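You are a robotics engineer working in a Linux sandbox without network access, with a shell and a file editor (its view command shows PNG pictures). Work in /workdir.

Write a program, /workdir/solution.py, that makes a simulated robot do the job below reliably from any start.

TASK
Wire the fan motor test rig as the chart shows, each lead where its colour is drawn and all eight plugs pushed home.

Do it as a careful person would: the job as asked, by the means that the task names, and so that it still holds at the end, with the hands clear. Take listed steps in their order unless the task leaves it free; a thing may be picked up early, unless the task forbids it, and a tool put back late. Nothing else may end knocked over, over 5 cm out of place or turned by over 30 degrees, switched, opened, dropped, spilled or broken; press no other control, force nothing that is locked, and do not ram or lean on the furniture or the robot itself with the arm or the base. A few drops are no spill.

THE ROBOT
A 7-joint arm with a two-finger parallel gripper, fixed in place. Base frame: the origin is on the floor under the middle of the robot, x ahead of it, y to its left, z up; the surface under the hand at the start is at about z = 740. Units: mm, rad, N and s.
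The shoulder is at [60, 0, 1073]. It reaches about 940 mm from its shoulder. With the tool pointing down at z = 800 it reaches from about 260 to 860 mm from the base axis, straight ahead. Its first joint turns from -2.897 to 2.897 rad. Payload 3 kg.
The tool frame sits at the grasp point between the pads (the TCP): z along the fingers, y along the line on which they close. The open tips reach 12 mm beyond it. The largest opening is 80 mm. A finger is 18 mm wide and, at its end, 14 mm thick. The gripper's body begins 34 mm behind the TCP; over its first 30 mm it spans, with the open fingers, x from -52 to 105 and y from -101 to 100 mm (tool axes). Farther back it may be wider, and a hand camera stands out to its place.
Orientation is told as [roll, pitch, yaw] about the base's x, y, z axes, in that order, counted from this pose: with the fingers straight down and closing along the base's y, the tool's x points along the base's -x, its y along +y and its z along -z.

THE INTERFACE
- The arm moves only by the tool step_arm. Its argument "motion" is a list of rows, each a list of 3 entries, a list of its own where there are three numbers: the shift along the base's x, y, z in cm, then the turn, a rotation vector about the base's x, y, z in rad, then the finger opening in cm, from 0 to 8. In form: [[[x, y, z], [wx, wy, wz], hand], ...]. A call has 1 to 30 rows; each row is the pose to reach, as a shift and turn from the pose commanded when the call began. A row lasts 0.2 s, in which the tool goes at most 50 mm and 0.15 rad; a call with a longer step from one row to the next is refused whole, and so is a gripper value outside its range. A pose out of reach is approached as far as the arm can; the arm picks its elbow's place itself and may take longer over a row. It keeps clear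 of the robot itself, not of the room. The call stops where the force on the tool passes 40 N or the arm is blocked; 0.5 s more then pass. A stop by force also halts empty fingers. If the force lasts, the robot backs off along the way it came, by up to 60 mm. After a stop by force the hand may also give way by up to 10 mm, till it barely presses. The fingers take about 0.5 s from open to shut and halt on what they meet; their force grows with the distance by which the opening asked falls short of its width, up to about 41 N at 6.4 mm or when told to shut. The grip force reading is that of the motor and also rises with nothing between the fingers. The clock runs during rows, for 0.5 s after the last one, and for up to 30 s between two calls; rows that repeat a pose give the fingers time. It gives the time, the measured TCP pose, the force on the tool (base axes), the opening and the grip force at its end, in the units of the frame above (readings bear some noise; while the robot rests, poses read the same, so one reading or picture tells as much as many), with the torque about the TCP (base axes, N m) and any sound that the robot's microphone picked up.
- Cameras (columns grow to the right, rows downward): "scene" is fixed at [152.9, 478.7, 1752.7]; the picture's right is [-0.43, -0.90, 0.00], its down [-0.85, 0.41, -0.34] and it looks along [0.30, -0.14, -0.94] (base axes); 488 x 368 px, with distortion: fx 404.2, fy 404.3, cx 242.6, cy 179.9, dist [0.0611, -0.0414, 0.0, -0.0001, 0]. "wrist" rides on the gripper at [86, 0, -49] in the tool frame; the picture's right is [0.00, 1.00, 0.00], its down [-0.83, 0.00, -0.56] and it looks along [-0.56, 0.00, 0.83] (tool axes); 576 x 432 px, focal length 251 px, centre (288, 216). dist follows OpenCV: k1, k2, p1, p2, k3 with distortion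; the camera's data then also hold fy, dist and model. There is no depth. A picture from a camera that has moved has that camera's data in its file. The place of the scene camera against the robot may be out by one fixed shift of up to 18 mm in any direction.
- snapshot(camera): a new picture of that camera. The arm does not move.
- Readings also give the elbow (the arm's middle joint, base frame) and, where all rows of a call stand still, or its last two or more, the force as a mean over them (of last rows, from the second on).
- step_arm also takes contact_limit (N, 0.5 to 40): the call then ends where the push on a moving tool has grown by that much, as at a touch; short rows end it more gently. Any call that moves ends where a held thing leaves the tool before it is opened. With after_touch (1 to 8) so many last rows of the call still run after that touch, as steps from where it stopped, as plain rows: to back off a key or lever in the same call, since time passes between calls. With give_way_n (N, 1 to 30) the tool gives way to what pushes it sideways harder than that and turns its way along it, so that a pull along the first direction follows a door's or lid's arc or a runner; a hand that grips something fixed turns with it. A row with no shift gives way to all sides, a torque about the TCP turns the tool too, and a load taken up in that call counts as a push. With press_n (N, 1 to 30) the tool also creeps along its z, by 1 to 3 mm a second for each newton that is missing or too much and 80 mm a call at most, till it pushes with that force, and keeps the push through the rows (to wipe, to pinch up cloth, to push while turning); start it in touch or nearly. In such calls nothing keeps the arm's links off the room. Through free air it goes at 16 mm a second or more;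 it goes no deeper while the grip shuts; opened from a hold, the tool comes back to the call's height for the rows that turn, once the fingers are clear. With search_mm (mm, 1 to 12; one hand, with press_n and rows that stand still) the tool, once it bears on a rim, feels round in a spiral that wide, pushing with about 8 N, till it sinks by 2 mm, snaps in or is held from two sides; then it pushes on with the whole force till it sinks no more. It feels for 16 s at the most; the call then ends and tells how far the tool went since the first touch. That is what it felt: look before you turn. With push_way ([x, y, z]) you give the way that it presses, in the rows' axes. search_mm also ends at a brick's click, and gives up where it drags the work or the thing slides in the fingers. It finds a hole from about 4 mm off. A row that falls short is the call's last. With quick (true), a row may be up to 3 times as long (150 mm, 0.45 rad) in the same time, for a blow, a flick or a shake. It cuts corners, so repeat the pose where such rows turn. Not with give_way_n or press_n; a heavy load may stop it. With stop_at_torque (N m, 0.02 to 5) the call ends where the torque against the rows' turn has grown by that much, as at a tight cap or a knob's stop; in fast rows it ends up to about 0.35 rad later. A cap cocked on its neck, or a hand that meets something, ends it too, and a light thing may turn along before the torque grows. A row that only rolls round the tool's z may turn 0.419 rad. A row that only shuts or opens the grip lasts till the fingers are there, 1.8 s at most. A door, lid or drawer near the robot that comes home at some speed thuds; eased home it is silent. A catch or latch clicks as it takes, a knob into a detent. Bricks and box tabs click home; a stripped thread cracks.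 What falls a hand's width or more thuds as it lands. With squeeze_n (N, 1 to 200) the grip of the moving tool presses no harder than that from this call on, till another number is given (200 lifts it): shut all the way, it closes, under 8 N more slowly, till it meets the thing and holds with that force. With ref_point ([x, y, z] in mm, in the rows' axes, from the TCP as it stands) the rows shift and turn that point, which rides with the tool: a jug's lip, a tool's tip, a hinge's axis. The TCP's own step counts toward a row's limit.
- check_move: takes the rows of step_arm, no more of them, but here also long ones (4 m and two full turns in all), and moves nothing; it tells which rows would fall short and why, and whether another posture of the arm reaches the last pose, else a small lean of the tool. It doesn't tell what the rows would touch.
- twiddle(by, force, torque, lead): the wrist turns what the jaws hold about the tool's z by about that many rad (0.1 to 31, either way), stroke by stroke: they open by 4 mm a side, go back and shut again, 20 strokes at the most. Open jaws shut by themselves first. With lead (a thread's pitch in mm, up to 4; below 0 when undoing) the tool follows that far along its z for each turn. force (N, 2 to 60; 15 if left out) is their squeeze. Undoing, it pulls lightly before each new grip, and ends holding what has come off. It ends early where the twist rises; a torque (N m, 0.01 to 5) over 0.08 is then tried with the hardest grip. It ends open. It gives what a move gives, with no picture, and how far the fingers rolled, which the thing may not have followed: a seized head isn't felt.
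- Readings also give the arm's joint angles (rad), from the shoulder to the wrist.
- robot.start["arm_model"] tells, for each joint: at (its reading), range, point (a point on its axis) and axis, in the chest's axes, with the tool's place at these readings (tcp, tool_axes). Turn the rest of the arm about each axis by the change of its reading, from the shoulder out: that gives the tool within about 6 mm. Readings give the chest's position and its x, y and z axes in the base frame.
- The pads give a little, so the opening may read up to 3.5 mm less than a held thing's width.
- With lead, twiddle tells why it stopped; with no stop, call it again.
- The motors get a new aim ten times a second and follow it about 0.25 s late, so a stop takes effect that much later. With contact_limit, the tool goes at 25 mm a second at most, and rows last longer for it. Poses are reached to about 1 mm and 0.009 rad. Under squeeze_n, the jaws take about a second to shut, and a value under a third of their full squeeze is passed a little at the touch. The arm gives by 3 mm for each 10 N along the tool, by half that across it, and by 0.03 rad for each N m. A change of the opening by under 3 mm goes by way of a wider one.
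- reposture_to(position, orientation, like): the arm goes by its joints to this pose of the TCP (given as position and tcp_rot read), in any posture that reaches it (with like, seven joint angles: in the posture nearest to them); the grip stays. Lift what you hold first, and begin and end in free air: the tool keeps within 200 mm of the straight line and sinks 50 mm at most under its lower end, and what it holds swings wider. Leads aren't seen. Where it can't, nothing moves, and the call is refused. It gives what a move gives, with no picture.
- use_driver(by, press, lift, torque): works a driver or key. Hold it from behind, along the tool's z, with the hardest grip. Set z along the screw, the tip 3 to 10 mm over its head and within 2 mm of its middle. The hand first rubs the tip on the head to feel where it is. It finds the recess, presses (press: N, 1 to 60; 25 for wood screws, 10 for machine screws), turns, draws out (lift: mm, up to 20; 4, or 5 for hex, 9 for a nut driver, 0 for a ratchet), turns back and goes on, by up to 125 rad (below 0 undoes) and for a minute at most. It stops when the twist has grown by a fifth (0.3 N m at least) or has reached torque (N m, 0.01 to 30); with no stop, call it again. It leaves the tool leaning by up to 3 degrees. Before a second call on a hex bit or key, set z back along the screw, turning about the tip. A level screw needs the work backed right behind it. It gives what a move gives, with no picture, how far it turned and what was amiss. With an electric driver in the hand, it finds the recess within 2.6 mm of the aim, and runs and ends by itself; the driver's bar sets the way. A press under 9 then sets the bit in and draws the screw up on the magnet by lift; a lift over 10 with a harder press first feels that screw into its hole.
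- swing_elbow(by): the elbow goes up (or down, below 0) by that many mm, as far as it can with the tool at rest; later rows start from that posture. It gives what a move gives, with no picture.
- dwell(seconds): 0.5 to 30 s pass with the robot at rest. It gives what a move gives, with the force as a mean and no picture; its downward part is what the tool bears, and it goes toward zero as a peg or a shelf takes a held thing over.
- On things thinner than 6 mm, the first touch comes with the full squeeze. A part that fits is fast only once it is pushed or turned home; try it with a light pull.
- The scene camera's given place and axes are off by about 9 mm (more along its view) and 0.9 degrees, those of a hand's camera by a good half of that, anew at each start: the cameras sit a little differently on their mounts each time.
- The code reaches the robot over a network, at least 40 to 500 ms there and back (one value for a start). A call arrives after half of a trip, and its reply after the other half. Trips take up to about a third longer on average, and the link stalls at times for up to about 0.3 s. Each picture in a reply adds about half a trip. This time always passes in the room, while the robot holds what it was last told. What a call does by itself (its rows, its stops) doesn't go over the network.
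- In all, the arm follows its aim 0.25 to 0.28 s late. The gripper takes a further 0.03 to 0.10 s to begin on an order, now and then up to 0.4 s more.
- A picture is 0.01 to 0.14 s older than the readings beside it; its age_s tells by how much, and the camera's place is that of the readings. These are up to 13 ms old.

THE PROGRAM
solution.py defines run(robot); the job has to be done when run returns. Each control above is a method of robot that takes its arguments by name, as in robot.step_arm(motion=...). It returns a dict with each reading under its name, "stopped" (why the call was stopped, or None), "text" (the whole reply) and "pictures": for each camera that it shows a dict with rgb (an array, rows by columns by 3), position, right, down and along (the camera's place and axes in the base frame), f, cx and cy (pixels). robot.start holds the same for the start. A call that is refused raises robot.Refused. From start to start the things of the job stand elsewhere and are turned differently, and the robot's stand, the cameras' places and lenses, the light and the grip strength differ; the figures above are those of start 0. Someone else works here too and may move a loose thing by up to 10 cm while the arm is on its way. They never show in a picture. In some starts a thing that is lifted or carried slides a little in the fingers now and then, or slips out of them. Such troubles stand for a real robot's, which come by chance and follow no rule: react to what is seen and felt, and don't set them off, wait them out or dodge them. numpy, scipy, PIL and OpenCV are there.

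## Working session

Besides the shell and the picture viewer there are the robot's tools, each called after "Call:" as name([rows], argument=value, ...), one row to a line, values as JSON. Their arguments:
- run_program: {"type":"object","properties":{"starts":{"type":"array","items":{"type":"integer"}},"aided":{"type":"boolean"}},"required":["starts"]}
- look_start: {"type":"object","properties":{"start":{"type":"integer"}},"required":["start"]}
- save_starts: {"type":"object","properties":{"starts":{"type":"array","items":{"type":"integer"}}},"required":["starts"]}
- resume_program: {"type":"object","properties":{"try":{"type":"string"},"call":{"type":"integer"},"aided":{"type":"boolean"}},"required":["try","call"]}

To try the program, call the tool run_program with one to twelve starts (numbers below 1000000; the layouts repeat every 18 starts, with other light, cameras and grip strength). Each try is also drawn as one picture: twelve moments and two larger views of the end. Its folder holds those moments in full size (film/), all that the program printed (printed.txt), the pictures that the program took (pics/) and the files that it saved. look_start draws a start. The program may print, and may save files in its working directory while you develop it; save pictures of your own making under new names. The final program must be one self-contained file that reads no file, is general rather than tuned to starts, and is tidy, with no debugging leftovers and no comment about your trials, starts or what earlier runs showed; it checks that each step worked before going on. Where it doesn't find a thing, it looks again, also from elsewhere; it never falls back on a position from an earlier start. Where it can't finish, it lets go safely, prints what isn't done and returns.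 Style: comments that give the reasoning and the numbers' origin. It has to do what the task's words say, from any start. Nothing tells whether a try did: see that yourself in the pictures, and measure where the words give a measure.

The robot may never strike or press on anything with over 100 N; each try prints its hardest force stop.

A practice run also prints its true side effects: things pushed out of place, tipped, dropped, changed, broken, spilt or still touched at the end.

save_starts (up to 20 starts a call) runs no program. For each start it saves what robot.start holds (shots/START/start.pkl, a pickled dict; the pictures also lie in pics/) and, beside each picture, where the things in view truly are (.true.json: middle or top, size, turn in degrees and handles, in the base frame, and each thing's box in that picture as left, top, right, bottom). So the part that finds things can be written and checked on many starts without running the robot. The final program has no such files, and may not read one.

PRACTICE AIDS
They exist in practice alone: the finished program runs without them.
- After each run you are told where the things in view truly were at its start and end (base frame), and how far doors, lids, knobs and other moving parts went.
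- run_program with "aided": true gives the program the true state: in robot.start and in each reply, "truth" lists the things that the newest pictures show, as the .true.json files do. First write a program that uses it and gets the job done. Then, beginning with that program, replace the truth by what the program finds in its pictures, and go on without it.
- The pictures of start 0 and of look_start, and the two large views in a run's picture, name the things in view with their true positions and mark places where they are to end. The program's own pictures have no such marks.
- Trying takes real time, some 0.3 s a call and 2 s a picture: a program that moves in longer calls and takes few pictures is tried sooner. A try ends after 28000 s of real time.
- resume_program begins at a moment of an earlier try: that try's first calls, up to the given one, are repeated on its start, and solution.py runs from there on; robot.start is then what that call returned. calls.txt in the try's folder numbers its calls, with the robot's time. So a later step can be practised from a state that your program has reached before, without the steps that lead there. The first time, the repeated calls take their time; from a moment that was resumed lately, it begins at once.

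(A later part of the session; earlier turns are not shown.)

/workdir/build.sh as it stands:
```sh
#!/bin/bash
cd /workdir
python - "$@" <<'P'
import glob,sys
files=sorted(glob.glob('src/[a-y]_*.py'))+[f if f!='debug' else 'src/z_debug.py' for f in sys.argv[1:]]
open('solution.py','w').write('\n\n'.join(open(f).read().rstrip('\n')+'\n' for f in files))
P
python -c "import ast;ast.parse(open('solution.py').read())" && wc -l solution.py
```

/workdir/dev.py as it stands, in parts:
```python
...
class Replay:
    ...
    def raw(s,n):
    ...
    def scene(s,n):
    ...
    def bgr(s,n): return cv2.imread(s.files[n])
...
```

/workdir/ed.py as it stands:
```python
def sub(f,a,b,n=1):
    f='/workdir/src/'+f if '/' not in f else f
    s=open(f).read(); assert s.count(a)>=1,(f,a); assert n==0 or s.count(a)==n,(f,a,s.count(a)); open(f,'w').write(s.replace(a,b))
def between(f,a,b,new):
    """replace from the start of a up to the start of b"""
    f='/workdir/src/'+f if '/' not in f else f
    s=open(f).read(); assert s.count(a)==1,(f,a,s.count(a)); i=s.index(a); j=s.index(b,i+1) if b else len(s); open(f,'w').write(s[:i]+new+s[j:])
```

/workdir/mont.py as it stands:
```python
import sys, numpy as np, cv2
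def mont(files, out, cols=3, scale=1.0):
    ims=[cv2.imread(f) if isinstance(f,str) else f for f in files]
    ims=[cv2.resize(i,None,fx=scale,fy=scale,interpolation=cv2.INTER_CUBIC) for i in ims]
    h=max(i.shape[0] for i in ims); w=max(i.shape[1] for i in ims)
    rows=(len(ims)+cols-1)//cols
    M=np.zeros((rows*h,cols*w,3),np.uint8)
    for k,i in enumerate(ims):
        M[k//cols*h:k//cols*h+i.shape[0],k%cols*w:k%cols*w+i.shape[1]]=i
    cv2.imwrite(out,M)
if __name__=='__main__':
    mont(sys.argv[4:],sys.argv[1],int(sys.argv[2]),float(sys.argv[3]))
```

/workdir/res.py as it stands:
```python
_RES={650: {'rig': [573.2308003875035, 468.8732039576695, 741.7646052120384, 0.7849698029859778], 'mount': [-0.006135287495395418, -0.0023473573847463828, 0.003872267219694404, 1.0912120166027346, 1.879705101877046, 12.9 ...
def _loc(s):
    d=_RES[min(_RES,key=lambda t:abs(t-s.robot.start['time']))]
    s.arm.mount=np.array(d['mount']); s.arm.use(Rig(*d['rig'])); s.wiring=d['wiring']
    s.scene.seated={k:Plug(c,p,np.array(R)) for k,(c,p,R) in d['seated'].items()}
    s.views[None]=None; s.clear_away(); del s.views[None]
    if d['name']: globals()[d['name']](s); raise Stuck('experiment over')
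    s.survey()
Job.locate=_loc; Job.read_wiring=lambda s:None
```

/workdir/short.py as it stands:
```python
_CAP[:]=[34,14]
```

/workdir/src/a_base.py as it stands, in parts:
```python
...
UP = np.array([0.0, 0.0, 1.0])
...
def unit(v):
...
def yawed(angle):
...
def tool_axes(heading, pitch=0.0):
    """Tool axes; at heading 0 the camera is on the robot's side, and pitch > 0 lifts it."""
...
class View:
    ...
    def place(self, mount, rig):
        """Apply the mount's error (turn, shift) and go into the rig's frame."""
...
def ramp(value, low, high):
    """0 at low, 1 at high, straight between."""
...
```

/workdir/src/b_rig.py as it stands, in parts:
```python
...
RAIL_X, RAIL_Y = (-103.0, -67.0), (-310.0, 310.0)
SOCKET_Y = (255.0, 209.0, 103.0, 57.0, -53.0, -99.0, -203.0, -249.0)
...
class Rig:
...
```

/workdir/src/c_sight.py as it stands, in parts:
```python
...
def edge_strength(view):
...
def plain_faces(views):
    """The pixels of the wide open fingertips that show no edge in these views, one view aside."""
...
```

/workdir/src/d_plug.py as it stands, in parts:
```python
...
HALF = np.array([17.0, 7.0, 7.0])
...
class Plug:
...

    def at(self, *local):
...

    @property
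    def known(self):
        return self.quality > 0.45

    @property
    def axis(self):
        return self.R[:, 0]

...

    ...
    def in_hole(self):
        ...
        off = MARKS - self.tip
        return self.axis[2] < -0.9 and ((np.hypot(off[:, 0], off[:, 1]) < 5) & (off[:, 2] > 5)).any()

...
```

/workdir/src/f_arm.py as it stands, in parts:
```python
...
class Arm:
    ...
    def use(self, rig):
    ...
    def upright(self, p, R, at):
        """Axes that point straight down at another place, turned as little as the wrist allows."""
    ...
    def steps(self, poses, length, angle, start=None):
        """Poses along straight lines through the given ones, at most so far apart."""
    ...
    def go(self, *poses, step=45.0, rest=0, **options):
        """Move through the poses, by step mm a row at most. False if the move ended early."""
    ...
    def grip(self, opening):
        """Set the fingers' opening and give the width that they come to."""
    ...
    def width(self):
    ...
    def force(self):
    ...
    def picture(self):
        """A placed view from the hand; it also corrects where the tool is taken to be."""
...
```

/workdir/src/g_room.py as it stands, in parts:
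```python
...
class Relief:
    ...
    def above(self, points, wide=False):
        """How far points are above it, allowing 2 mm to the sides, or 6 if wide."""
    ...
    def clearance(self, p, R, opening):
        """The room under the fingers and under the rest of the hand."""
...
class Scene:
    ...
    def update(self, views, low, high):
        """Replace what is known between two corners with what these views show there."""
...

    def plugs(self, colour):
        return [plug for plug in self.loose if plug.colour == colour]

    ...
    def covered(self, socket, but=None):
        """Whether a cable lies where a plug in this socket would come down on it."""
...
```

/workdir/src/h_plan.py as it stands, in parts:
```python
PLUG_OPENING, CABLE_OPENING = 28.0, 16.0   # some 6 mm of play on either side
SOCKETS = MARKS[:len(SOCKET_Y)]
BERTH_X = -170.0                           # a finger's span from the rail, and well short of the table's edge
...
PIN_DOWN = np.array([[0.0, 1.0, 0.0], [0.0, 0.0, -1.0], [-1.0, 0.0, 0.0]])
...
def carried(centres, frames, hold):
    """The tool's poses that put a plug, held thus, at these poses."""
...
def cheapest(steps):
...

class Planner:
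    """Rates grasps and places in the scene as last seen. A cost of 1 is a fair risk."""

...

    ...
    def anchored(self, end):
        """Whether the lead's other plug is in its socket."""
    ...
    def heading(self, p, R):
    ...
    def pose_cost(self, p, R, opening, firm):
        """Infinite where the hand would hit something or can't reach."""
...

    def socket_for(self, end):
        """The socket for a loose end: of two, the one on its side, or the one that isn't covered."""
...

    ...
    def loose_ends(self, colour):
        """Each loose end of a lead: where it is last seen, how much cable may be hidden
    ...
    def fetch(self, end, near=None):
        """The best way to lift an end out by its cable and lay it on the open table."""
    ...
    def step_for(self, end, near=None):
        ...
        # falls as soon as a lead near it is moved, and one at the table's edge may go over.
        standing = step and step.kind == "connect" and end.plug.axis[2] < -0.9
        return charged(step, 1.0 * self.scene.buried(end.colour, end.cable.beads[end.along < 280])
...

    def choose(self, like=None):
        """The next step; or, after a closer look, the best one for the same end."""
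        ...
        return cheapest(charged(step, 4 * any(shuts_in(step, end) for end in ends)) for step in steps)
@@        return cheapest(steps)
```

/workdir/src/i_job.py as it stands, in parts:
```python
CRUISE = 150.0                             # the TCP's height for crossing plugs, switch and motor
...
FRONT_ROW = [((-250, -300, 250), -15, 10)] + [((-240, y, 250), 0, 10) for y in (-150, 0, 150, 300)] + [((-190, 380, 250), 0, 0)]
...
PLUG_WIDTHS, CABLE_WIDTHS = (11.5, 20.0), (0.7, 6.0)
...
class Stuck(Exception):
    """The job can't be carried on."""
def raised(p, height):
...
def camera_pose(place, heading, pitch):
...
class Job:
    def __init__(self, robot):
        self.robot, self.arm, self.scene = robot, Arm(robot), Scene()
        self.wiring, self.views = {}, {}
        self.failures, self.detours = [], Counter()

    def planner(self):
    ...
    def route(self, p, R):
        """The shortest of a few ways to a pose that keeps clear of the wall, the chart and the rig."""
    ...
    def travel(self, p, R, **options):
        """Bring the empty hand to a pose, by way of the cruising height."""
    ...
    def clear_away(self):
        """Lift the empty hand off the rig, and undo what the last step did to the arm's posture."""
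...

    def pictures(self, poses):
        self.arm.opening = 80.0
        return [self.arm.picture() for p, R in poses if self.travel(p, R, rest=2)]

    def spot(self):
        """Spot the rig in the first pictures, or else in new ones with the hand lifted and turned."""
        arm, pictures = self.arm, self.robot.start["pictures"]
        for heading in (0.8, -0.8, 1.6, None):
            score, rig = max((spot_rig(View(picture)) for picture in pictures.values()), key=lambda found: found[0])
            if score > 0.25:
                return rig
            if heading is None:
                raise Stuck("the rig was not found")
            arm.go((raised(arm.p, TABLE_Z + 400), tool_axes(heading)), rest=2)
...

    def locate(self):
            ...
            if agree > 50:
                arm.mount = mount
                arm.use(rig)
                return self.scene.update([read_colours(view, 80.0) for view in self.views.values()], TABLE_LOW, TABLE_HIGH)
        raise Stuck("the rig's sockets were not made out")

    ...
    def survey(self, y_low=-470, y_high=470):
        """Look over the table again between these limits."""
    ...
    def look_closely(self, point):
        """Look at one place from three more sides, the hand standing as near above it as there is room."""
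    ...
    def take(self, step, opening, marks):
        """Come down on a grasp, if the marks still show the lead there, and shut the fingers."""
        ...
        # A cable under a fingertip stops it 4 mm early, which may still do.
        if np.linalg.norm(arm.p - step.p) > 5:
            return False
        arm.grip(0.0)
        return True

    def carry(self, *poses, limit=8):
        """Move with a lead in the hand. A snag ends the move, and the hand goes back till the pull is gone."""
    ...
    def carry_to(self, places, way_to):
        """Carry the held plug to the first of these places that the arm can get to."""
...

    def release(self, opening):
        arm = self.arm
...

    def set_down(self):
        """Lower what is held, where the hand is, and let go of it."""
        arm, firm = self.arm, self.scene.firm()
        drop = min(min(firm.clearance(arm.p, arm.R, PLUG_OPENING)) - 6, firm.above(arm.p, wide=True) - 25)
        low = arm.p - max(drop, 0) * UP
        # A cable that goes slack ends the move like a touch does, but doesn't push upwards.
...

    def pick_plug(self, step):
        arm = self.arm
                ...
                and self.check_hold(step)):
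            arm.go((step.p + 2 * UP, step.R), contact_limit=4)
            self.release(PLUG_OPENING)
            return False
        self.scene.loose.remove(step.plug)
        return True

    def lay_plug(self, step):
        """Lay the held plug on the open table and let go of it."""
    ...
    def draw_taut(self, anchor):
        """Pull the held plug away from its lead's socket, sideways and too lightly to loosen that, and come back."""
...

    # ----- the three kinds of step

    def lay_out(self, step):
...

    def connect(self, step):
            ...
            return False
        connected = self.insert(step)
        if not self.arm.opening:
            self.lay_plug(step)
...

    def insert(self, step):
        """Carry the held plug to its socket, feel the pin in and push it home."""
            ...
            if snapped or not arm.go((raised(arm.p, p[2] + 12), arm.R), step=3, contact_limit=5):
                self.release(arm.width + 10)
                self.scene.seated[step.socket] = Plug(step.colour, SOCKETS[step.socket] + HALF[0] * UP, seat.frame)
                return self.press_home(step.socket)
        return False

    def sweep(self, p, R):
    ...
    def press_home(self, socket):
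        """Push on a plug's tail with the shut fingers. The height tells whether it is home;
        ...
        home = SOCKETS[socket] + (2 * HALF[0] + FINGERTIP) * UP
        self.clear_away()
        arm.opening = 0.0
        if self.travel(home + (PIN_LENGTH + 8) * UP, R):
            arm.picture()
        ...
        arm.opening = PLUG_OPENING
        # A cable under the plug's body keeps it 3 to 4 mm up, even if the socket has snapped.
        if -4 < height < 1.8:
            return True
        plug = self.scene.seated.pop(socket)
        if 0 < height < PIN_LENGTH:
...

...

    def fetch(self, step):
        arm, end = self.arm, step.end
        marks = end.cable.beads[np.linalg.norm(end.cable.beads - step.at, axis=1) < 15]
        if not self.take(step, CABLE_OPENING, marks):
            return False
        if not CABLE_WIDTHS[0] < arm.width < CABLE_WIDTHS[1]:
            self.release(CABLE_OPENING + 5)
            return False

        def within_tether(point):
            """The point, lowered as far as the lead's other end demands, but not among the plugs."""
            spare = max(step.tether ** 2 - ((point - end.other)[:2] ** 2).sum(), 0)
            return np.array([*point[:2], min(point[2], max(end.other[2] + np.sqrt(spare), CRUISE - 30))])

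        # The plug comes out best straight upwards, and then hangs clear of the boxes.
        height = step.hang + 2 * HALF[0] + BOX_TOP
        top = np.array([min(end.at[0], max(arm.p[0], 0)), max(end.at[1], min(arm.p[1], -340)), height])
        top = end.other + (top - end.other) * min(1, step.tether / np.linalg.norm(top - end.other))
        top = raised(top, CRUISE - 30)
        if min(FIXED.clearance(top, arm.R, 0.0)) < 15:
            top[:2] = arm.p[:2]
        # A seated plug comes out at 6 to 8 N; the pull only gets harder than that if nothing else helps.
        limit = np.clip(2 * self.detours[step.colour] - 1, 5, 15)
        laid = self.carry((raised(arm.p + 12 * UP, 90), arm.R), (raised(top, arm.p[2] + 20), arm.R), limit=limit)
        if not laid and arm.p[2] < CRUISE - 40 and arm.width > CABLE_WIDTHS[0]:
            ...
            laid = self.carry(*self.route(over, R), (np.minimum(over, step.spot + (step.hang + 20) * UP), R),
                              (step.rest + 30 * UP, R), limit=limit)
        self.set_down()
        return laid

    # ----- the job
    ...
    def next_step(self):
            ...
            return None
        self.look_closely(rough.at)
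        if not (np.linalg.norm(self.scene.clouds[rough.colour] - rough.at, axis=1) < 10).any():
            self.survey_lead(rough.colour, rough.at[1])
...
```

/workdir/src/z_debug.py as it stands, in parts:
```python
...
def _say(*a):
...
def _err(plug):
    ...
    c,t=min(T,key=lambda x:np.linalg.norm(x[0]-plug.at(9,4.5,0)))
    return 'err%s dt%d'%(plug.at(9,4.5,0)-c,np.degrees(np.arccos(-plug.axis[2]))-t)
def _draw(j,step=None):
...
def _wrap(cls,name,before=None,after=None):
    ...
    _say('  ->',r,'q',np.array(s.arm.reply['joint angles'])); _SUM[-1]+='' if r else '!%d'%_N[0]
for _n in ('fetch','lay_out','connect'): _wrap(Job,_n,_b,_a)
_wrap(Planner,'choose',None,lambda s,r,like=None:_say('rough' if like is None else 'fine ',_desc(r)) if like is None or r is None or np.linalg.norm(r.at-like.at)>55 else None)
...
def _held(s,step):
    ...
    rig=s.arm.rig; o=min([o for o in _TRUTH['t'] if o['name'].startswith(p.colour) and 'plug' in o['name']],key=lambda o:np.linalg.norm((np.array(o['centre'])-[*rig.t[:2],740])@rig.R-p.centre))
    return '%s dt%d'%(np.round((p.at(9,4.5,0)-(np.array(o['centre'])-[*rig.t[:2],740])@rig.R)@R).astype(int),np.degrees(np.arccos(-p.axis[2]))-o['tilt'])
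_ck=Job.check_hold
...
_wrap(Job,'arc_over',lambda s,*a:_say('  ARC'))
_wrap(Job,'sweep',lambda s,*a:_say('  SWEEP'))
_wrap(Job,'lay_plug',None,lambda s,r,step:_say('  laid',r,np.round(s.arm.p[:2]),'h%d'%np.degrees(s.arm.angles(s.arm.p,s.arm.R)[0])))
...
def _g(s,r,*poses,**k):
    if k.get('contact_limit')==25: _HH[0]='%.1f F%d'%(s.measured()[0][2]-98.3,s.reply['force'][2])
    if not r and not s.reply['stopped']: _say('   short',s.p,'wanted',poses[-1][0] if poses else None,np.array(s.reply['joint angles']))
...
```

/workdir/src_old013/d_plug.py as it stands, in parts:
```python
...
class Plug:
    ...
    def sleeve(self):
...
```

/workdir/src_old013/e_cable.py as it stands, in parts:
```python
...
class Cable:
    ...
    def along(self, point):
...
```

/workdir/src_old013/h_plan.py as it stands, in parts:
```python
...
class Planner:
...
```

```bash
cd /workdir && python - <<'P'
from ed import *
sub('h_plan.py','@@        return cheapest(steps)\n','')
sub('h_plan.py','''class Planner:''','''def shuts_in(step, end):
    """Whether a step would lay its lead over the end of another that is still behind the rail."""
    if step.kind != "connect" or step.colour == end.colour or end.at[0] < RAIL_X[0]:
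        return False
    span = sorted([SOCKET_Y[step.socket], step.end.other[1]])
    return span[0] - 50 < end.at[1] < span[1] + 50


class Planner:''')
sub('h_plan.py','''    def socket_for(self, end):''','''    def twist(self, plug):
        """A grasp from above of a plug that is in, and the hand's axes once it has turned the plug's
        cable towards the front. None if it points there, or if no free socket is near enough to be covered."""
        needed = np.arctan2(plug.R[1, 1], -plug.R[0, 1])
        if abs(needed) < 0.6 or all(abs(y - plug.centre[1]) > 170 or k in self.scene.seated for k, y in enumerate(SOCKET_Y)):
            return None
        p, firm, strokes = plug.centre + 14 * UP, self.scene.firm(but=plug), []
        for quarter in range(4):
            R = tool_axes(quarter * np.pi / 2 - needed * np.linspace(1, 0, 10))
            cost = self.pose_cost(np.tile(p, (len(R), 1)), R, PLUG_OPENING, firm)
            # The motor's shaft may cut a stroke short. The fingers are best clear of the sleeve.
            last = len(list(takewhile(np.isfinite, cost))) - 1
            if last > 1:
                strokes.append(SimpleNamespace(cost=cost[:last + 1].max() - 0.4 * last + 0.3 * (quarter % 2),
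                                               colour=plug.colour, p=p, R=R[0], turned=R[last]))
        return cheapest(strokes)

    def socket_for(self, end):''')
# ---- job
J='i_job.py'
sub(J,'''        self.wiring, self.views = {}, {}
''','''        self.wiring, self.views, self.heights, self.plain = {}, {}, {}, False
''')
between(J,'''    def pictures(self, poses):''','''    def spot(self):''','''    def pictures(self, poses):
        """Pictures from these poses of the wide open hand, which is freed of any lead that they show on it."""
        self.arm.opening, views = 80.0, []
        for p, R in poses:
            if self.travel(p, R, rest=2):
                view = self.arm.picture()
                if caught_side(view, self.plain):
                    self.shed(caught_side(view, self.plain))
                else:
                    views.append(view)
        return views

''')
sub(J,'''                arm.mount = mount
                arm.use(rig)
''','''                arm.mount, self.plain = mount, plain_faces(list(self.views.values()))
                arm.use(rig)
''')
between(J,'''    def release(self, opening):''','''    def set_down(self):''','''    def way_out(self):
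        """Poses that take the hand up from a grasp. One that leans far draws back first,
        or a finger would lift the cable that lies across it."""
        arm = self.arm
        back = arm.p - 70 * ramp(-arm.R[2, 2], 0.7, 0.55) * arm.R[:, 2]
        if min(self.scene.firm().clearance(back, arm.R, arm.opening)) < 0:
            back = arm.p
        return arm.steps([(back, arm.R), (raised(back + 30 * UP, CRUISE - 15), arm.R)], 12, 1)

    def step_aside(self, side):
        """Move the finger on this side out from under the cable that hangs on it."""
        arm, firm = self.arm, self.scene.firm()
        line = arm.p + np.outer(np.linspace(0, 35, 4), side * arm.R[:, 1])
        line[:, 2] += max(3 - min(min(firm.clearance(p, arm.R, arm.opening)) for p in line), 0)
        if line[0, 2] < 2 * CRUISE:
            arm.go((line[0], arm.R), (line[-1], arm.R), contact_limit=5)

    def release(self, opening):
        """Let go and leave. A cable that springs up between the fingers would hang on a pad's
        upper edge, so they open wide as soon as there is room, and a picture checks that they are free."""
        arm, firm = self.arm, self.scene.firm()
        arm.grip(opening)
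        for p, R in [(arm.p, arm.R), *self.way_out()]:
            if min(min(firm.clearance(p, R, wide)) for wide in (50, 80)) > 8:
                break
        if np.linalg.norm(p - arm.p) > 1:
            self.carry((p, R), limit=3) or arm.go((p, R), contact_limit=8)
        arm.grip(80.0)
        for _ in range(3):
            low = arm.p
            free = arm.go(*self.way_out(), rest=1, contact_limit=3)
            pull = np.sign(arm.force @ arm.R[:, 1])
            side = caught_side(arm.picture(), self.plain)
            if free and not side:
                return
            arm.go((low, arm.R), contact_limit=5)
            self.step_aside(side or pull)

    def shed(self, side):
        """Lay a lead that hangs on a finger on the open table, and get out from under it."""
        arm = self.arm
        over = np.array([BERTH_X - 20, np.clip(arm.p[1], -300, 300), CRUISE])
        R = arm.upright(arm.p, arm.R, over)
        self.carry(*self.route(over, R), limit=4)
        self.lower()
        self.step_aside(side)
        self.release(80.0)

    def lower(self):
        """Bring the hand straight down, till what it carries has room to lie or touches something."""
        arm, firm = self.arm, self.scene.firm()
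        drop = min(min(firm.clearance(arm.p, arm.R, max(arm.opening, PLUG_OPENING))) - 6, firm.above(arm.p, wide=True) - 25)
        low = arm.p - max(drop, 0) * UP
        # A cable that goes slack ends the move like a touch does, but doesn't push upwards.
        for _ in range(3):
            if arm.go((low, arm.R), contact_limit=4) or arm.force[2] > 1.5:
                break

''')
between(J,'''    def set_down(self):''','''    def pick_plug(self, step):''','''    def set_down(self):
        self.lower()
        self.release(PLUG_OPENING)

''')
sub(J,'''            arm.go((step.p + 2 * UP, step.R), contact_limit=4)
            self.release(PLUG_OPENING)
            return False
        self.scene.loose.remove(step.plug)
''','''            arm.go((step.p + 2 * UP, step.R), contact_limit=4)
            self.release(PLUG_OPENING)
            return False
        self.scene.forget(step.plug)
''')
sub('g_room.py','''    def plugs(self, colour):''','''    def forget(self, plug):
        self.loose = [other for other in self.loose if other is not plug]
        self.seated = {socket: other for socket, other in self.seated.items() if other is not plug}

    def plugs(self, colour):''')
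sub(J,'''        if np.linalg.norm(arm.p - step.p) > 5:
            return False
''','''        if np.linalg.norm(arm.p - step.p) > 5:
            self.release(opening)
            return False
''')
sub(J,'''    # ----- the three kinds of step
''','''    def straighten(self, step):
        """A cable that has set in a hook gets under its own plug. Pulled with the sleeve in line, it loses the hook."""
        anchor = step.end.other
        away = unit([-0.6, -np.sign(anchor[1]), 0])
        frame = np.column_stack([-UP, -away, np.cross(UP, away)])
        p, R = carried(anchor * [1, 1, 0] + 250 * away + 100 * UP, frame, step.hold)
        if self.carry_to([p], lambda _: (self.route(p, R), [])) is not None:
            self.draw_taut(anchor)

    # ----- the kinds of step
''')
sub(J,'''        connected = self.insert(step)
        if not self.arm.opening:''','''        if step.socket in self.scene.pinched and self.planner().anchored(step.end):
            self.straighten(step)
        connected = self.insert(step)
        if not self.arm.opening:''')
sub(J,'''                self.release(arm.width + 10)
                self.scene.seated[step.socket] = Plug(step.colour, SOCKETS[step.socket] + HALF[0] * UP, seat.frame)
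                return self.press_home(step.socket)
        return False
''','''                plug = self.scene.seated[step.socket] = Plug(step.colour, SOCKETS[step.socket] + HALF[0] * UP, seat.frame)
                self.release(arm.width + 10)
                self.clear_away()
                self.turn_to_front(plug) and self.turn_to_front(plug)
                return self.press_home(step.socket)
        return False

    def turn_to_front(self, plug):
        """Turn a plug in its socket by one stroke, so that its cable keeps off the other sockets."""
        arm, stroke = self.arm, self.planner().twist(plug)
        if not (stroke and self.take(stroke, PLUG_OPENING, plug.at(np.linspace(-15, 0, 6), 0, 0))):
            return False
        held = PLUG_WIDTHS[0] < arm.width < PLUG_WIDTHS[1]
        if held:
            arm.go((arm.p, stroke.turned), rest=1, stop_at_torque=0.3)
            plug.R = arm.R @ stroke.R.T @ plug.R
        self.release(PLUG_OPENING)
        return held
''')
sub(J,'''        self.clear_away()
        arm.opening = 0.0
''','''        arm.opening = 0.0
''')
sub(J,'''        # A cable under the plug's body keeps it 3 to 4 mm up, even if the socket has snapped.
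        if -4 < height < 1.8:
            return True
''','''        # A cable under the plug's body keeps it 1 to 4 mm up, even if the socket has snapped.
        # The rig's height is only known to about 1 mm, so the plugs are also compared with each other.
        self.heights[socket] = height
        if -4 < height < min(1.8, np.median([h for h in self.heights.values() if h > -4]) + 0.7):
            return True
''')
sub(J,'''        if -4 < height < min(1.8, np.median([h for h in self.heights.values() if h > -4]) + 0.7):
            return True
''','''        if -4 < height < 1.8 and height < np.median([h for h in self.heights.values() if abs(h) < 4]) + 0.7:
            return True
''')
between(J,'''    def fetch(self, step):''','''        def within_tether(point):''','''    def fetch(self, step):
        arm, beads = self.arm, step.end.cable.beads
        if not self.take(step, CABLE_OPENING, beads[np.linalg.norm(beads - step.at, axis=1) < 15]):
            return False
        if not CABLE_WIDTHS[0] < arm.width < CABLE_WIDTHS[1]:
            self.release(CABLE_OPENING + 5)
            return False
        laid = self.haul(step, 30)
        self.set_down()
        return laid

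    def pull_out(self, step):
        if not self.pick_plug(step):
            return False
        laid = self.haul(step, 80)
        step.end = SimpleNamespace(**{**vars(step.end), "plug": step.plug, "at": step.rest, "other": step.spot,
                                      "along": step.end.along + np.inf})
        return self.lay_plug(step) and laid

    def haul(self, step, last_height):
        """Lift an end out by what the hand holds of its lead, and lower it on to the open table."""
        arm, end = self.arm, step.end

''')
sub(J,'''                              (step.rest + 30 * UP, R), limit=limit)
        self.set_down()
        return laid
''','''                              (step.rest + last_height * UP, R), limit=limit)
        return laid
''')
sub(J,'''        self.look_closely(rough.at)
''','''        if rough.kind == "pull_out":
            return rough
        self.look_closely(rough.at)
''')
# ---- debug
Z='z_debug.py'
sub(Z,"np.arccos(-plug.axis[2])","np.arccos(np.clip(-plug.axis[2],-1,1))")
sub(Z,"np.arccos(-p.axis[2])","np.arccos(np.clip(-p.axis[2],-1,1))")
sub(Z,"for _n in ('fetch','lay_out','connect')","for _n in ('fetch','lay_out','connect','pull_out')")
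sub(Z,"_wrap(Job,'sweep',","""_cs=caught_side
def caught_side(v,plain):
    r=_cs(v,plain); n=int((plain&(edge_strength(v)>.04)).sum())
    if n>35: _say('  CAUGHT' if r else '  edges',r,n)
    return r
_wrap(Job,'shed',lambda s,*a:_say('  SHED'))
_wrap(Job,'step_aside',lambda s,*a:_say('  ASIDE',a))
_wrap(Job,'straighten',lambda s,*a:_say('  STRAIGHTEN'))
_wrap(Job,'turn_to_front',None,lambda s,r,p:_say('  TWIST',r,'left %d'%np.degrees(np.arctan2(p.R[1,1],-p.R[0,1]))))
_wrap(Job,'sweep',""")
sub(Z,"    if k.get('contact_limit')==25:","    if 'stop_at_torque' in k: _say('  torque',np.array(s.reply['torque'])*10,s.reply['stopped'])\n    if k.get('contact_limit')==25:")
P
python - <<'P'
from dev import *
for run,n in (('023_9',978),('023_9',1310),('023_17',1360),('023_17',1470),('023_8',978),('023_8',1295),('023_9',45),('023_9',106),('023_9',175),('023_9',378),('023_8',45),('023_17',45),('023_17',259)):
    R=Replay(run); pl=R.scene(n); pl.arm.p,pl.arm.R=np.array([-200,0,150.]),tool_axes(0); t=time.time()
    s=pl.choose(); print(run,n,s and (s.kind,s.colour,round(s.cost,1),s.at.round(),round(getattr(s,'hang',0)),getattr(s,'spot',None),getattr(s,'rest',None)),'%.1fs'%(time.time()-t))
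    if n in (978,): 
        for k,p in pl.scene.seated.items():
            tw=pl.twist(p); print('   tw',k,p.R[:,1].round(1),tw and (np.degrees(pl.heading(tw.p,tw.R)).round(),np.degrees(pl.heading(tw.p,tw.turned)).round()))
P
```

```text
023_9 978 ('pull_out', 'blue', np.float64(6.2), array([   0., -203.,   69.]), 430, array([-170.,   40.,    0.]), array([-170., -320.,    0.])) 0.9s
   tw 6 [-0.9 -0.5  0. ] None
   tw 0 [-0.9 -0.5  0. ] None
   tw 2 [-0.1 -1.   0. ] (np.float64(84.0), np.float64(0.0))
   tw 7 [ 0.1 -1.   0. ] (np.float64(96.0), np.float64(0.0))
   tw 4 [ 0.1 -1.   0. ] (np.float64(6.0), np.float64(-47.0))
   tw 3 [-1.   0.1  0. ] None
023_9 1310 ('pull_out', 'blue', np.float64(8.3), array([   0., -203.,   69.]), 430, array([-170.,   40.,    0.]), array([-170., -320.,    0.])) 0.6s
023_17 1360 ('pull_out', 'black', np.float64(8.2), array([ 0., 57., 69.]), 430, array([-170., -180.,    0.]), array([-170.,  180.,    0.])) 0.4s
023_17 1470 ('fetch', 'black', np.float64(8.6), array([ -80., -151.,   41.]), 178, array([-170., -180.,    0.]), array([-170.  ,  -72.42,    0.  ])) 0.1s
023_8 978 ('fetch', 'black', np.float64(4.6), array([ -30., -180.,   60.]), 26, array([-158.73, -177.52,    0.  ]), array([-158.73, -177.52,    0.  ])) 0.1s
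   tw 2 [ 0.2 -1.   0. ] (np.float64(102.0), np.float64(0.0))
   tw 1 [-0.3 -1.   0. ] (np.float64(72.0), np.float64(0.0))
   tw 5 [-1.  -0.3  0. ] None
   tw 3 [-1.  -0.1  0. ] None
   tw 6 [-0. -1.  0.] (np.float64(90.0), np.float64(-0.0))
023_8 1295 ('pull_out', 'black', np.float64(6.2), array([ 0., 57., 69.]), 430, array([-170., -160.,    0.]), array([-170.,  200.,    0.])) 0.4s
023_9 45 ('fetch', 'red', np.float64(3.3), array([-55., 379.,  30.]), 73, array([-215.22,  269.54,    0.  ]), array([-215.22,  272.2 ,    0.  ])) 2.5s
023_9 106 ('fetch', 'red', np.float64(3.3), array([-55., 379.,  30.]), 73, array([-215.22,  269.54,    0.  ]), array([-215.22,  272.2 ,    0.  ])) 2.2s
023_9 175 ('fetch', 'red', np.float64(3.4), array([-52., 383.,  30.]), 73, array([-212.91,  272.8 ,    0.  ]), array([-212.91,  275.63,    0.  ])) 1.5s
023_9 378 ('fetch', 'yellow', np.float64(3.7), array([-129.,   27.,   23.]), 113, array([-216.39,  108.98,    0.  ]), array([-216.39,  151.96,    0.  ])) 1.1s
023_8 45 ('connect', 'yellow', np.float64(-0.5), array([-64., -83.,  40.]), 0, None, None) 2.2s
023_17 45 ('fetch', 'black', np.float64(3.7), array([-111.,   -7.,   34.]), 100, array([-199.22,   45.51,    0.  ]), array([-199.22,   15.42,    0.  ])) 2.0s
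023_17 259 ('connect', 'blue', np.float64(1.9), array([ -52., -164.,   25.]), 0, None, None) 1.3s
```

```bash
cd /workdir && python - <<'P'
from ed import *
sub('h_plan.py','''    if step.kind != "connect" or step.colour == end.colour or end.at[0] < RAIL_X[0]:
        return False
''','''    if step.kind != "connect" or step.plug.stands or step.colour == end.colour or end.at[0] < RAIL_X[0]:
        return False
''')
sub('d_plug.py','''    @property
    def tip(self):''','''    @property
    def stands(self):
        """Whether it stands on its pin."""
        return self.axis[2] < -0.9

    @property
    def tip(self):''')
sub('d_plug.py','return self.axis[2] < -0.9 and ((np','return self.stands and ((np')
sub('h_plan.py','end.plug.axis[2] < -0.9','end.plug.stands')
P
python - <<'P'
from dev import *
R=Replay('023_9'); pl=R.scene(978); pl.arm.p,pl.arm.R=np.array([-200,0,150.]),tool_axes(0)
e=pl.loose_ends('blue')[0]; o=np.argsort(e.along); o=o[np.isfinite(e.along[o])]
print(e.length,len(e.cable.beads)); print(np.c_[e.along[o],e.cable.beads[o],e.cable.girth[o]][:150:8].round(1))
s=pl.fetch(e); print(s and (s.cost,s.at,s.hang))
P
cat > mkres.py <<'P'
# mkres.py RUN_S:n[:name] ... -> res.py (hook for resume_program); names h_* start with the hand as it is
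from dev import *
import re,zlib,base64
out={}
for a in sys.argv[1:]:
    run,n,*name=a.split(':'); n=int(n); R=Replay(run); st=R.states[max(m for m in R.states if m<=n+1)]
    t=float(open(R.d+'/calls.txt').read().split('\n')[n-1].split()[1])
    plain=plain_faces([R.raw(m).place(R.mount,R.rig) for m in R.files if R.width[m]>70 and m<40][1:17])
    out[t]=dict(rig=R.rig.pose.tolist(),mount=np.array(R.mount).tolist(),wiring=R.states[max(R.states)]['wiring'],name=name[0] if name else '',detours=st.get('detours',{}),
        seated={k:(p[0],p[1].tolist(),p[2].tolist()) for k,p in st['seated'].items()},plain=base64.b64encode(zlib.compress(np.packbits(plain).tobytes())).decode())
    print(a,t,sorted(st['seated']),plain.sum())
open('res.py','w').write('_RES='+re.sub(r'np\.int64\((\d+)\)',r'\1',repr(out))+'''
def _loc(s):
    import zlib,base64
    d=_RES[min(_RES,key=lambda t:abs(t-s.robot.start['time']))]
    s.arm.mount=np.array(d['mount']); s.arm.use(Rig(*d['rig'])); s.wiring=d['wiring']; s.detours.update(d['detours'])
    s.plain=np.unpackbits(np.frombuffer(zlib.decompress(base64.b64decode(d['plain'])),'u1')).reshape(432,576)>0
    s.scene.seated={k:Plug(c,p,np.array(R)) for k,(c,p,R) in d['seated'].items()}
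    if d['name'][:2]!='h_': s.clear_away()
    if d['name'] and not globals()[d['name']](s): s.views[None]=None; raise Stuck('experiment over')
    s.survey()
Job.locate=_loc; Job.read_wiring=lambda s:None
''')
P
cat > exp4.py <<'P'
def h_down(s):
    s.arm.opening=0.0; s.set_down(); s.clear_away(); s.pictures([camera_pose(*FRONT_ROW[2])])
def h_seat7(s):
    s.arm.opening=0.0
    s.scene.seated[7]=Plug('black',SOCKETS[7]+17*UP,yawed(0)@PIN_DOWN)
    s.release(s.arm.width+10); s.clear_away(); s.press_home(7); return True
def twist(s):
    for k in list(s.scene.seated):
        p=s.scene.seated[k]; s.turn_to_front(p) and s.turn_to_front(p); s.press_home(k)
    return True
P
echo '_CAP[:]=[3,3]' > short3.py
python mkres.py 023_17:916:h_seat7 023_8:590:h_down 023_4:360:h_down 023_17:176:h_down 023_8:594 023_9:977:twist 023_12:1 2>&1 | tail -8; python lh.py 023 12 | cut -c1-150 | grep -E "H[1-9]|!" | head -20
```

```text
442.26159651952094 219
[[  10.8  -39.2  -36.    13.1    3.8]
 [  19.4  -36.7  -31.9   17.     3.6]
 [  41.7  -32.5  -16.7   32.5    2.8]
 [  59.6  -20.   -16.2   49.2    3.8]
 [  79.8   -8.6  -21.9   56.2    3.2]
 [  96.     4.2  -31.8   60.1    3. ]
 [ 142.7   28.7  -74.7   62.9    3.6]
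 [ 155.    32.5  -83.6   60.3    4. ]
 [ 175.4   34.5 -103.3   60.2    3.5]
 [ 187.    40.2 -116.3   55.5    3.8]
 [ 196.9   40.1 -124.    56.2    4.1]
 [ 204.9   39.1 -131.2   57.7    3.7]
 [ 213.1   44.9 -138.2   52.     4. ]
 [ 229.3   41.8 -155.9   56.1    3.7]
 [ 236.8   43.3 -168.    55.     4.2]
 [ 265.4   43.5 -187.8   54.     2.2]
 [ 290.    38.  -215.9   54.2    2.3]
 [ 318.1   27.7 -237.1   54.6    2.7]
 [ 365.6  -11.2 -261.4   61.5    3.5]]
(np.float64(4.750519946177958), array([  37.87, -118.97,   57.9 ]), np.float64(187.00270680936103))
023_17:176:h_down 455.7 [4] 2774
023_8:594 1299.2 [1, 2, 4] 2429
023_9:977:twist 2386.8 [0, 2, 3, 4, 6, 7] 5499
Traceback (most recent call last):
  File "/workdir/mkres.py", line 6, in <module>
    run,n,*name=a.split(':'); n=int(n); R=Replay(run); st=R.states[max(m for m in R.states if m<=n+1)]
                                                                   ~~~^^^^^^^^^^^^^^^^^^^^^^^^^^^^^^^
ValueError: max() iterable argument is empty
12 328! F blue c3.4 at[-110 -86 44] h144 t0 g72(hid0); w2.8; X[1,3,-5]; dn[-56 -114 158]
12 428! C yel c5.4 at[-167 227 16] h0 t39 a55 q0.5 s1.2 sock0; w17.7; seat h35 c1.0; P15 z83.2 [-2 -6 -16]; P28 z81.3; H3.5; insert F!
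12 498! C yel c-0.9 at[0 255 72] h-53 t0 a0 q1.0 s1.0 sock0; w13.6; seat h-6 c0.3; SWEEP; X[0,0,2]; P15 z81.9 [0 2 -3]; P28 z80.2; X[1,1,2]; H3.4; ins
12 584! C yel c-0.7 at[0 255 72] h174 t0 a0 q1.0 s1.0 sock0; w13.4; seat h174 c0.0; SWEEP; P15 z80.2 [0 1 -3]; P28 z78.1 snap; H3.0; insert F!
12 671 C yel c-0.4 at[0 255 72] h-6 t0 a0 q1.0 s1.0 sock0; w13.7; pop; seat h-6 c0.0; SWEEP; X[0,-1,2]; P15 z83.4 [2 2 -2]; P28 z80.5 snap; H1.2; IN
12 828! F blue c6.6 at[-111 -90 78] h-60 t0 g269(hid0); w2.7; X[0,5,-2]; dn[-124 -158 147]
12 1060! F black c6.3 at[14 -226 94] h0 t0 g292(hid37); w2.7; dn[-30 -165 151]
12 1113! F black c5.6 at[-33 -222 118] h-14 t0 g170(hid170); w0.1
12 1216! C black c3.8 at[-208 -25 7] h24 t13 a-76 q0.5 s1.4 sock3; w13.6; seat h-174 c2.4; SWEEP; P15 z87.2 [5 5 -14]; P28 z84.8 snap; H2.4; insert F!
12 1306! C black c-0.8 at[0 57 71] h96 t0 a0 q1.0 s1.0 sock3; w13.5; pop; seat h161 c0.5; SWEEP; P15 z85.8 [0 1 -2]; P28 z84.6; P15 z86.1 [-6 -1 -12];
12 1404! C black c4.6 at[-183 -58 14] h46 t40 a30 q0.6 s0.6 sock3; w18.1; seat h144 c2.2; SWEEP; X[0,0,4]; P15 z89.0 [-1 2 -12]; P28 z87.7; X[-1,0,2];
```

```bash
cd /workdir && cat >> exp4.py <<'P'
def twist2(s):
    twist(s); s.survey()
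    pl=s.planner(); step=pl.pull_out(pl.loose_ends('blue')[0]); s.pull_out(step); s.clear_away()
    s.scene.pinched=set(range(8))
    return True
P
python mkres.py 023_17:176:h_down 023_9:272:twist2 && echo '_CAP[:]=[4,3]' > short3.py && ./build.sh debug res.py exp4.py short3.py; head -3 runs/023_start9/calls.txt
```

```text
023_17:176:h_down 455.7 [4] 2774
023_9:272:twist2 653.1 [0, 2, 6] 5499
2281 solution.py
1 4.0 s step_arm
2 4.2 s snapshot
3 7.1 s step_arm
```

Call:
resume_program(try="023_start17", call=176, aided=true)

```text
start 17: the program ran to its end; ended at 473 s after 9 calls; force stops 0; side effects: none; picture: runs/024_start17/film.png
truly, at the start (base frame, mm): red test lead middle [395.0, 432.0, 763.0]; red plug middle [287.0, 592.0, 747.0], turned 35.0 degrees; red plug middle [522.0, 316.0, 747.0], turned -155.0 degrees; yellow test lead middle [388.0, 363.0, 758.0]; yellow plug middle [378.0, 445.0, 748.0], turned 21.0 degrees; yellow plug middle [498.0, 341.0, 766.0], turned -165.0 degrees; blue test lead middle [647.0, 120.0, 760.0]; blue plug middle [626.0, 240.0, 747.0], turned -21.0 degrees; blue plug middle [732.0, 113.0, 750.0], turned 64.0 degrees; black test lead middle [529.0, 224.0, 761.0]; black plug middle [561.0, 274.0, 748.0], turned -151.0 degrees; black plug middle [658.0, 172.0, 762.0], turned -175.0 degrees
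truly, at the end (base frame, mm): red test lead middle [406.0, 396.0, 766.0]; red plug middle [295.0, 557.0, 747.0], turned -117.0 degrees; red plug middle [530.0, 310.0, 747.0], turned 99.0 degrees; yellow test lead middle [426.0, 355.0, 764.0]; yellow plug middle [376.0, 447.0, 747.0], turned 23.0 degrees; yellow plug middle [573.0, 328.0, 800.0], turned -135.0 degrees; blue test lead middle [610.0, 59.0, 751.0]; blue plug middle [524.0, 132.0, 747.0], turned 15.0 degrees; blue plug middle [718.0, 121.0, 749.0], turned 54.0 degrees; black test lead middle [426.0, 223.0, 767.0]; black plug middle [459.0, 224.0, 751.0], turned 112.0 degrees; black plug middle [548.0, 278.0, 752.0], turned -152.0 degrees
Not done, because experiment over. No plug is home in: switch OUT, switch IN, supply +, supply -, motor -, ammeter +, ammeter -
seated 1  | calls 9 sim 472 real 536
```

Call:
resume_program(try="023_start9", call=272, aided=true)

```text
start 9: the program ran to its end; ended at 1298 s after 302 calls; force stops 0; side effects: none; picture: runs/025_start9/film.png
truly, at the start (base frame, mm): red test lead middle [218.0, 652.0, 759.0]; red plug middle [248.0, 719.0, 747.0], turned -17.0 degrees; red plug middle [298.0, 725.0, 748.0], turned -159.0 degrees; yellow test lead middle [417.0, 430.0, 761.0]; yellow plug middle [352.0, 542.0, 766.0], turned 117.0 degrees; yellow plug middle [444.0, 460.0, 747.0], turned 57.0 degrees; blue test lead middle [617.0, 372.0, 791.0]; blue plug middle [647.0, 238.0, 770.0], turned 95.0 degrees; blue plug middle [497.0, 399.0, 751.0], turned 113.0 degrees; black test lead middle [444.0, 347.0, 754.0]; black plug middle [378.0, 523.0, 749.0], turned -103.0 degrees; black plug middle [550.0, 329.0, 770.0], turned 20.0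 degrees
truly, at the end (base frame, mm): red test lead middle [299.0, 530.0, 789.0]; red plug middle [428.0, 538.0, 800.0], turned -45.0 degrees; red plug middle [150.0, 586.0, 753.0], turned -141.0 degrees; yellow test lead middle [338.0, 490.0, 762.0]; yellow plug middle [322.0, 644.0, 800.0], turned -14.0 degrees; yellow plug middle [439.0, 464.0, 747.0], turned 7.0 degrees; blue test lead middle [311.0, 403.0, 771.0]; blue plug middle [194.0, 498.0, 749.0], turned -40.0 degrees; blue plug middle [429.0, 276.0, 753.0], turned -100.0 degrees; black test lead middle [440.0, 348.0, 755.0]; black plug middle [375.0, 522.0, 749.0], turned -117.0 degrees; black plug middle [550.0, 330.0, 770.0], turned 19.0 degrees
Not done, because cap. No plug is home in: switch IN, supply -, motor +, motor -, ammeter +, ammeter -
seated 2 Pblu Lblu Lblu Fred | calls 302 sim 1297 real 1747
```

```bash
cd /workdir; ls -t runs | head -3; for d in $(ls -t runs | head -2); do cut -c1-150 runs/$d/log.txt | head -70; done
```

```text
025_start9
024_start17
023_start8
[1 654s]   TWIST False left -30
[8 667s]   HOME 6 True -0.9 F15 light 0.1 true [60.0]
[8 667s]   TWIST False left -30
[15 679s]   HOME 0 True -0.6 F14 light 0.1 true [60.0]
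[22 690s]   take True w 13.5 off [-0.5 -1.9  0.1]
[23 694s]   torque [-0.5  1.4 -0.1] None
[27 701s]   TWIST True left 0
[27 701s]   TWIST False left 0
[34 712s]   HOME 2 True -0.2 F16 light 0.1 true [60.0]
[67 755s] STEP pull_out blue c6.3 at[   0 -203   69] h30 t0 a0 q1.00 s0.0 err[0.9 1.  0. ] dt-1
[74 783s]   take True w 13.5 off [ 0.5  0.  -1.7]
[75 783s]    stop:  pop F [0.7, 0.1, 0.2] w 13.5
[77 786s]   held True w 13.5 [ 2 -2  1] dt0 > [ 2 -2  1] dt0 
[88 861s]   CAUGHT -1.0 505
[89 866s]   ASIDE (np.float64(-1.0),)
[92 874s]   CAUGHT -1.0 643
[93 879s]   ASIDE (np.float64(-1.0),)
[96 886s]   laid True [-183.  -29.] h0
[96 886s]   -> True q [ 0.6  0.5  0.2  1.9 -0.1  1.5  0.1]
[130 931s] rough lay_out blue c3.0 at[-199   26    7] h35 t0 a90 q0.65 s2.0
[136 954s] STEP lay_out blue c6.0 at[-199   25    7] h35 t0 a90 q0.67 s2.1 err[0.9 0.9 0. ] dt0
[143 970s]   take True w 13.2 off [-0.5  1.   0.5]
[146 973s]   held True w 13.2 [-2  0  0] dt0 > [-2  0  0] dt0 
[155 1000s]   laid True [-199.  147.] h134
[155 1000s]   -> True q [ 0.3  0.2  0.8  2.5 -0.3  0.6 -1.8]
[156 1001s]   unwind [-199.2  147.3  136.2] [ 0.3  0.2  0.8  2.5 -0.3  0.6 -1.8]
[189 1048s] rough lay_out blue c3.5 at[-200  114    7] h94 t0 a90 q0.73 s1.8
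[195 1069s] STEP lay_out blue c6.4 at[-200  114    7] h94 t0 a90 q0.76 s1.9 err[ 1.5  0.9 -0. ] dt0
[202 1084s]    stop: CONTACT  F [-0.7, -0.8, -0.2] w 27.5
[203 1088s]   take True w 13.2 off [ 0.2 -0.1 -0.8]
[206 1090s]   held True w 13.2 [ 0 -1  1] dt0 > [ 0 -1  1] dt0 
[215 1119s]   laid True [-175.  286.] h120
[215 1119s]   -> True q [ 1.2  0.3  0.1  2.2  0.4  0.7 -1.9]
[249 1165s] rough fetch red c4.4 at[-71 244  53] h39 t0 hang55(hid0) end[-54 279  23] pz54.7 spot[-186.3  306.5]
[255 1188s] STEP fetch red c4.6 at[-77 212  40] h-85 t24 hang91(hid0) end[-54 279  23] pz42.2 spot[-187.4  288.9] 
[263 1205s]   take True w 2.8 off [ 0.2 -0.4  0.4]
[265 1224s]   set_down [-187.4  267.5   30. ] w 2.7
[270 1234s]   CAUGHT 1.0 357
[271 1239s]   ASIDE (np.float64(1.0),)
[274 1246s]   -> True q [ 1.7  0.4 -0.4  2.1  0.2  0.7  1.3]
[300 1282s] rough fetch black c4.6 at[ -88 -158   30] h19 t0 hang87(hid15) end[ -64 -118    2] pz34.9 spot[-189.7 -233.5]
[302 1298s] {'step_arm': [187, 773.5985379219055], 'snapshot': [106, 139.96036958694458], 'check_move': [8, 3.686067581176758], 'reposture_to': [1, 3.
[0 456s]   set_down [-196.  -225.1   29.2] w 2.5
[9 473s] {'step_arm': [7, 19.726375579833984], 'snapshot': [2, 2.454010009765625]} 1.587034417
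```

```bash
cd /workdir
python - <<'P'
from dev import *
R=Replay('025_9'); ns=[n for n in R.files if 86<n<99]+[n for n in R.files if 258<n<276]; print(ns)
ims=[R.bgr(n) for n in ns[:6]]
for im,n in zip(ims,ns): cv2.putText(im,str(n),(5,25),0,.9,(0,255,0),2)
ims=[cv2.resize(im,(480,360)) for im in ims]
cv2.imwrite('v/a.png',np.vstack([np.hstack(ims[i:i+3]) for i in (0,3)]))
P
```

```text
[88, 92, 96, 260, 270, 274]
```

View /workdir/v/a.png

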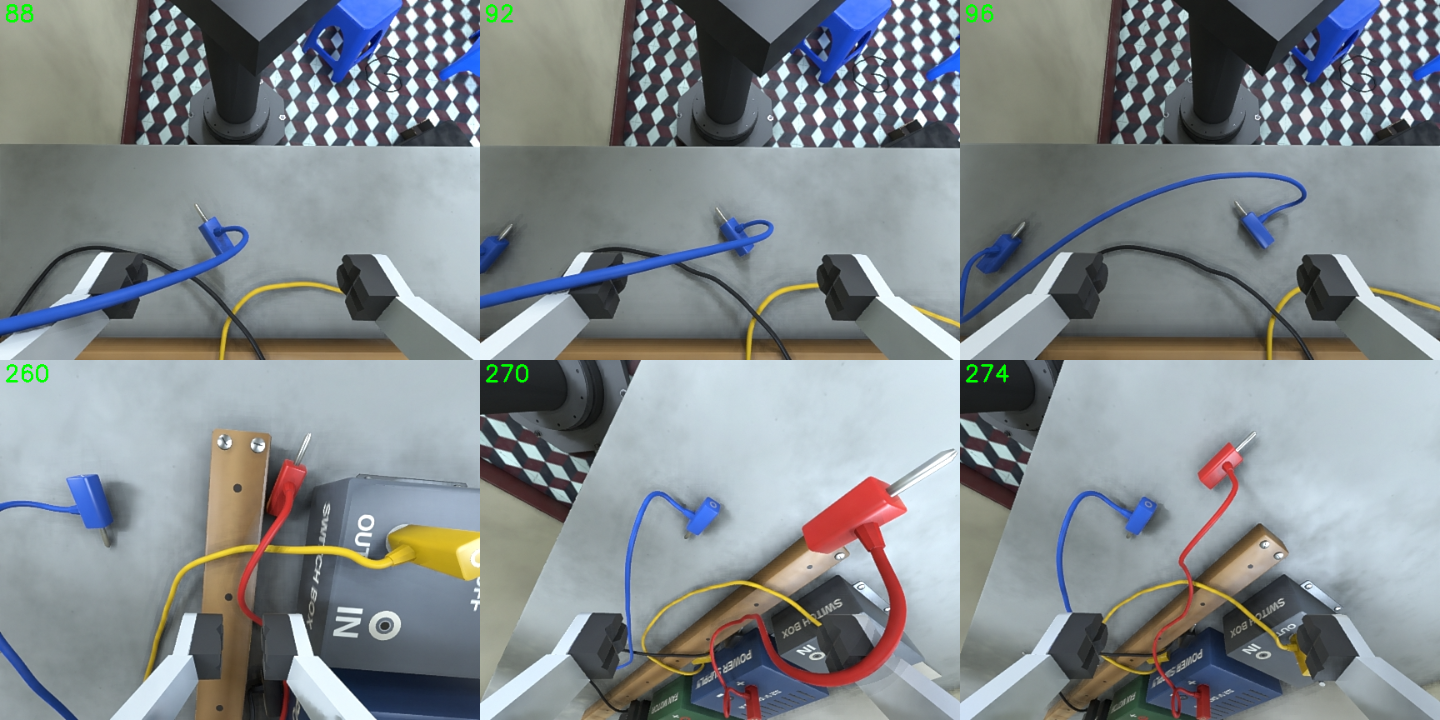

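```bash
cd /workdir && echo '_CAP[:]=[36,13]' > short.py && ./build.sh debug short.py && rm -rf src_old026 && cp -r src src_old026
```

```text
2251 solution.py
```

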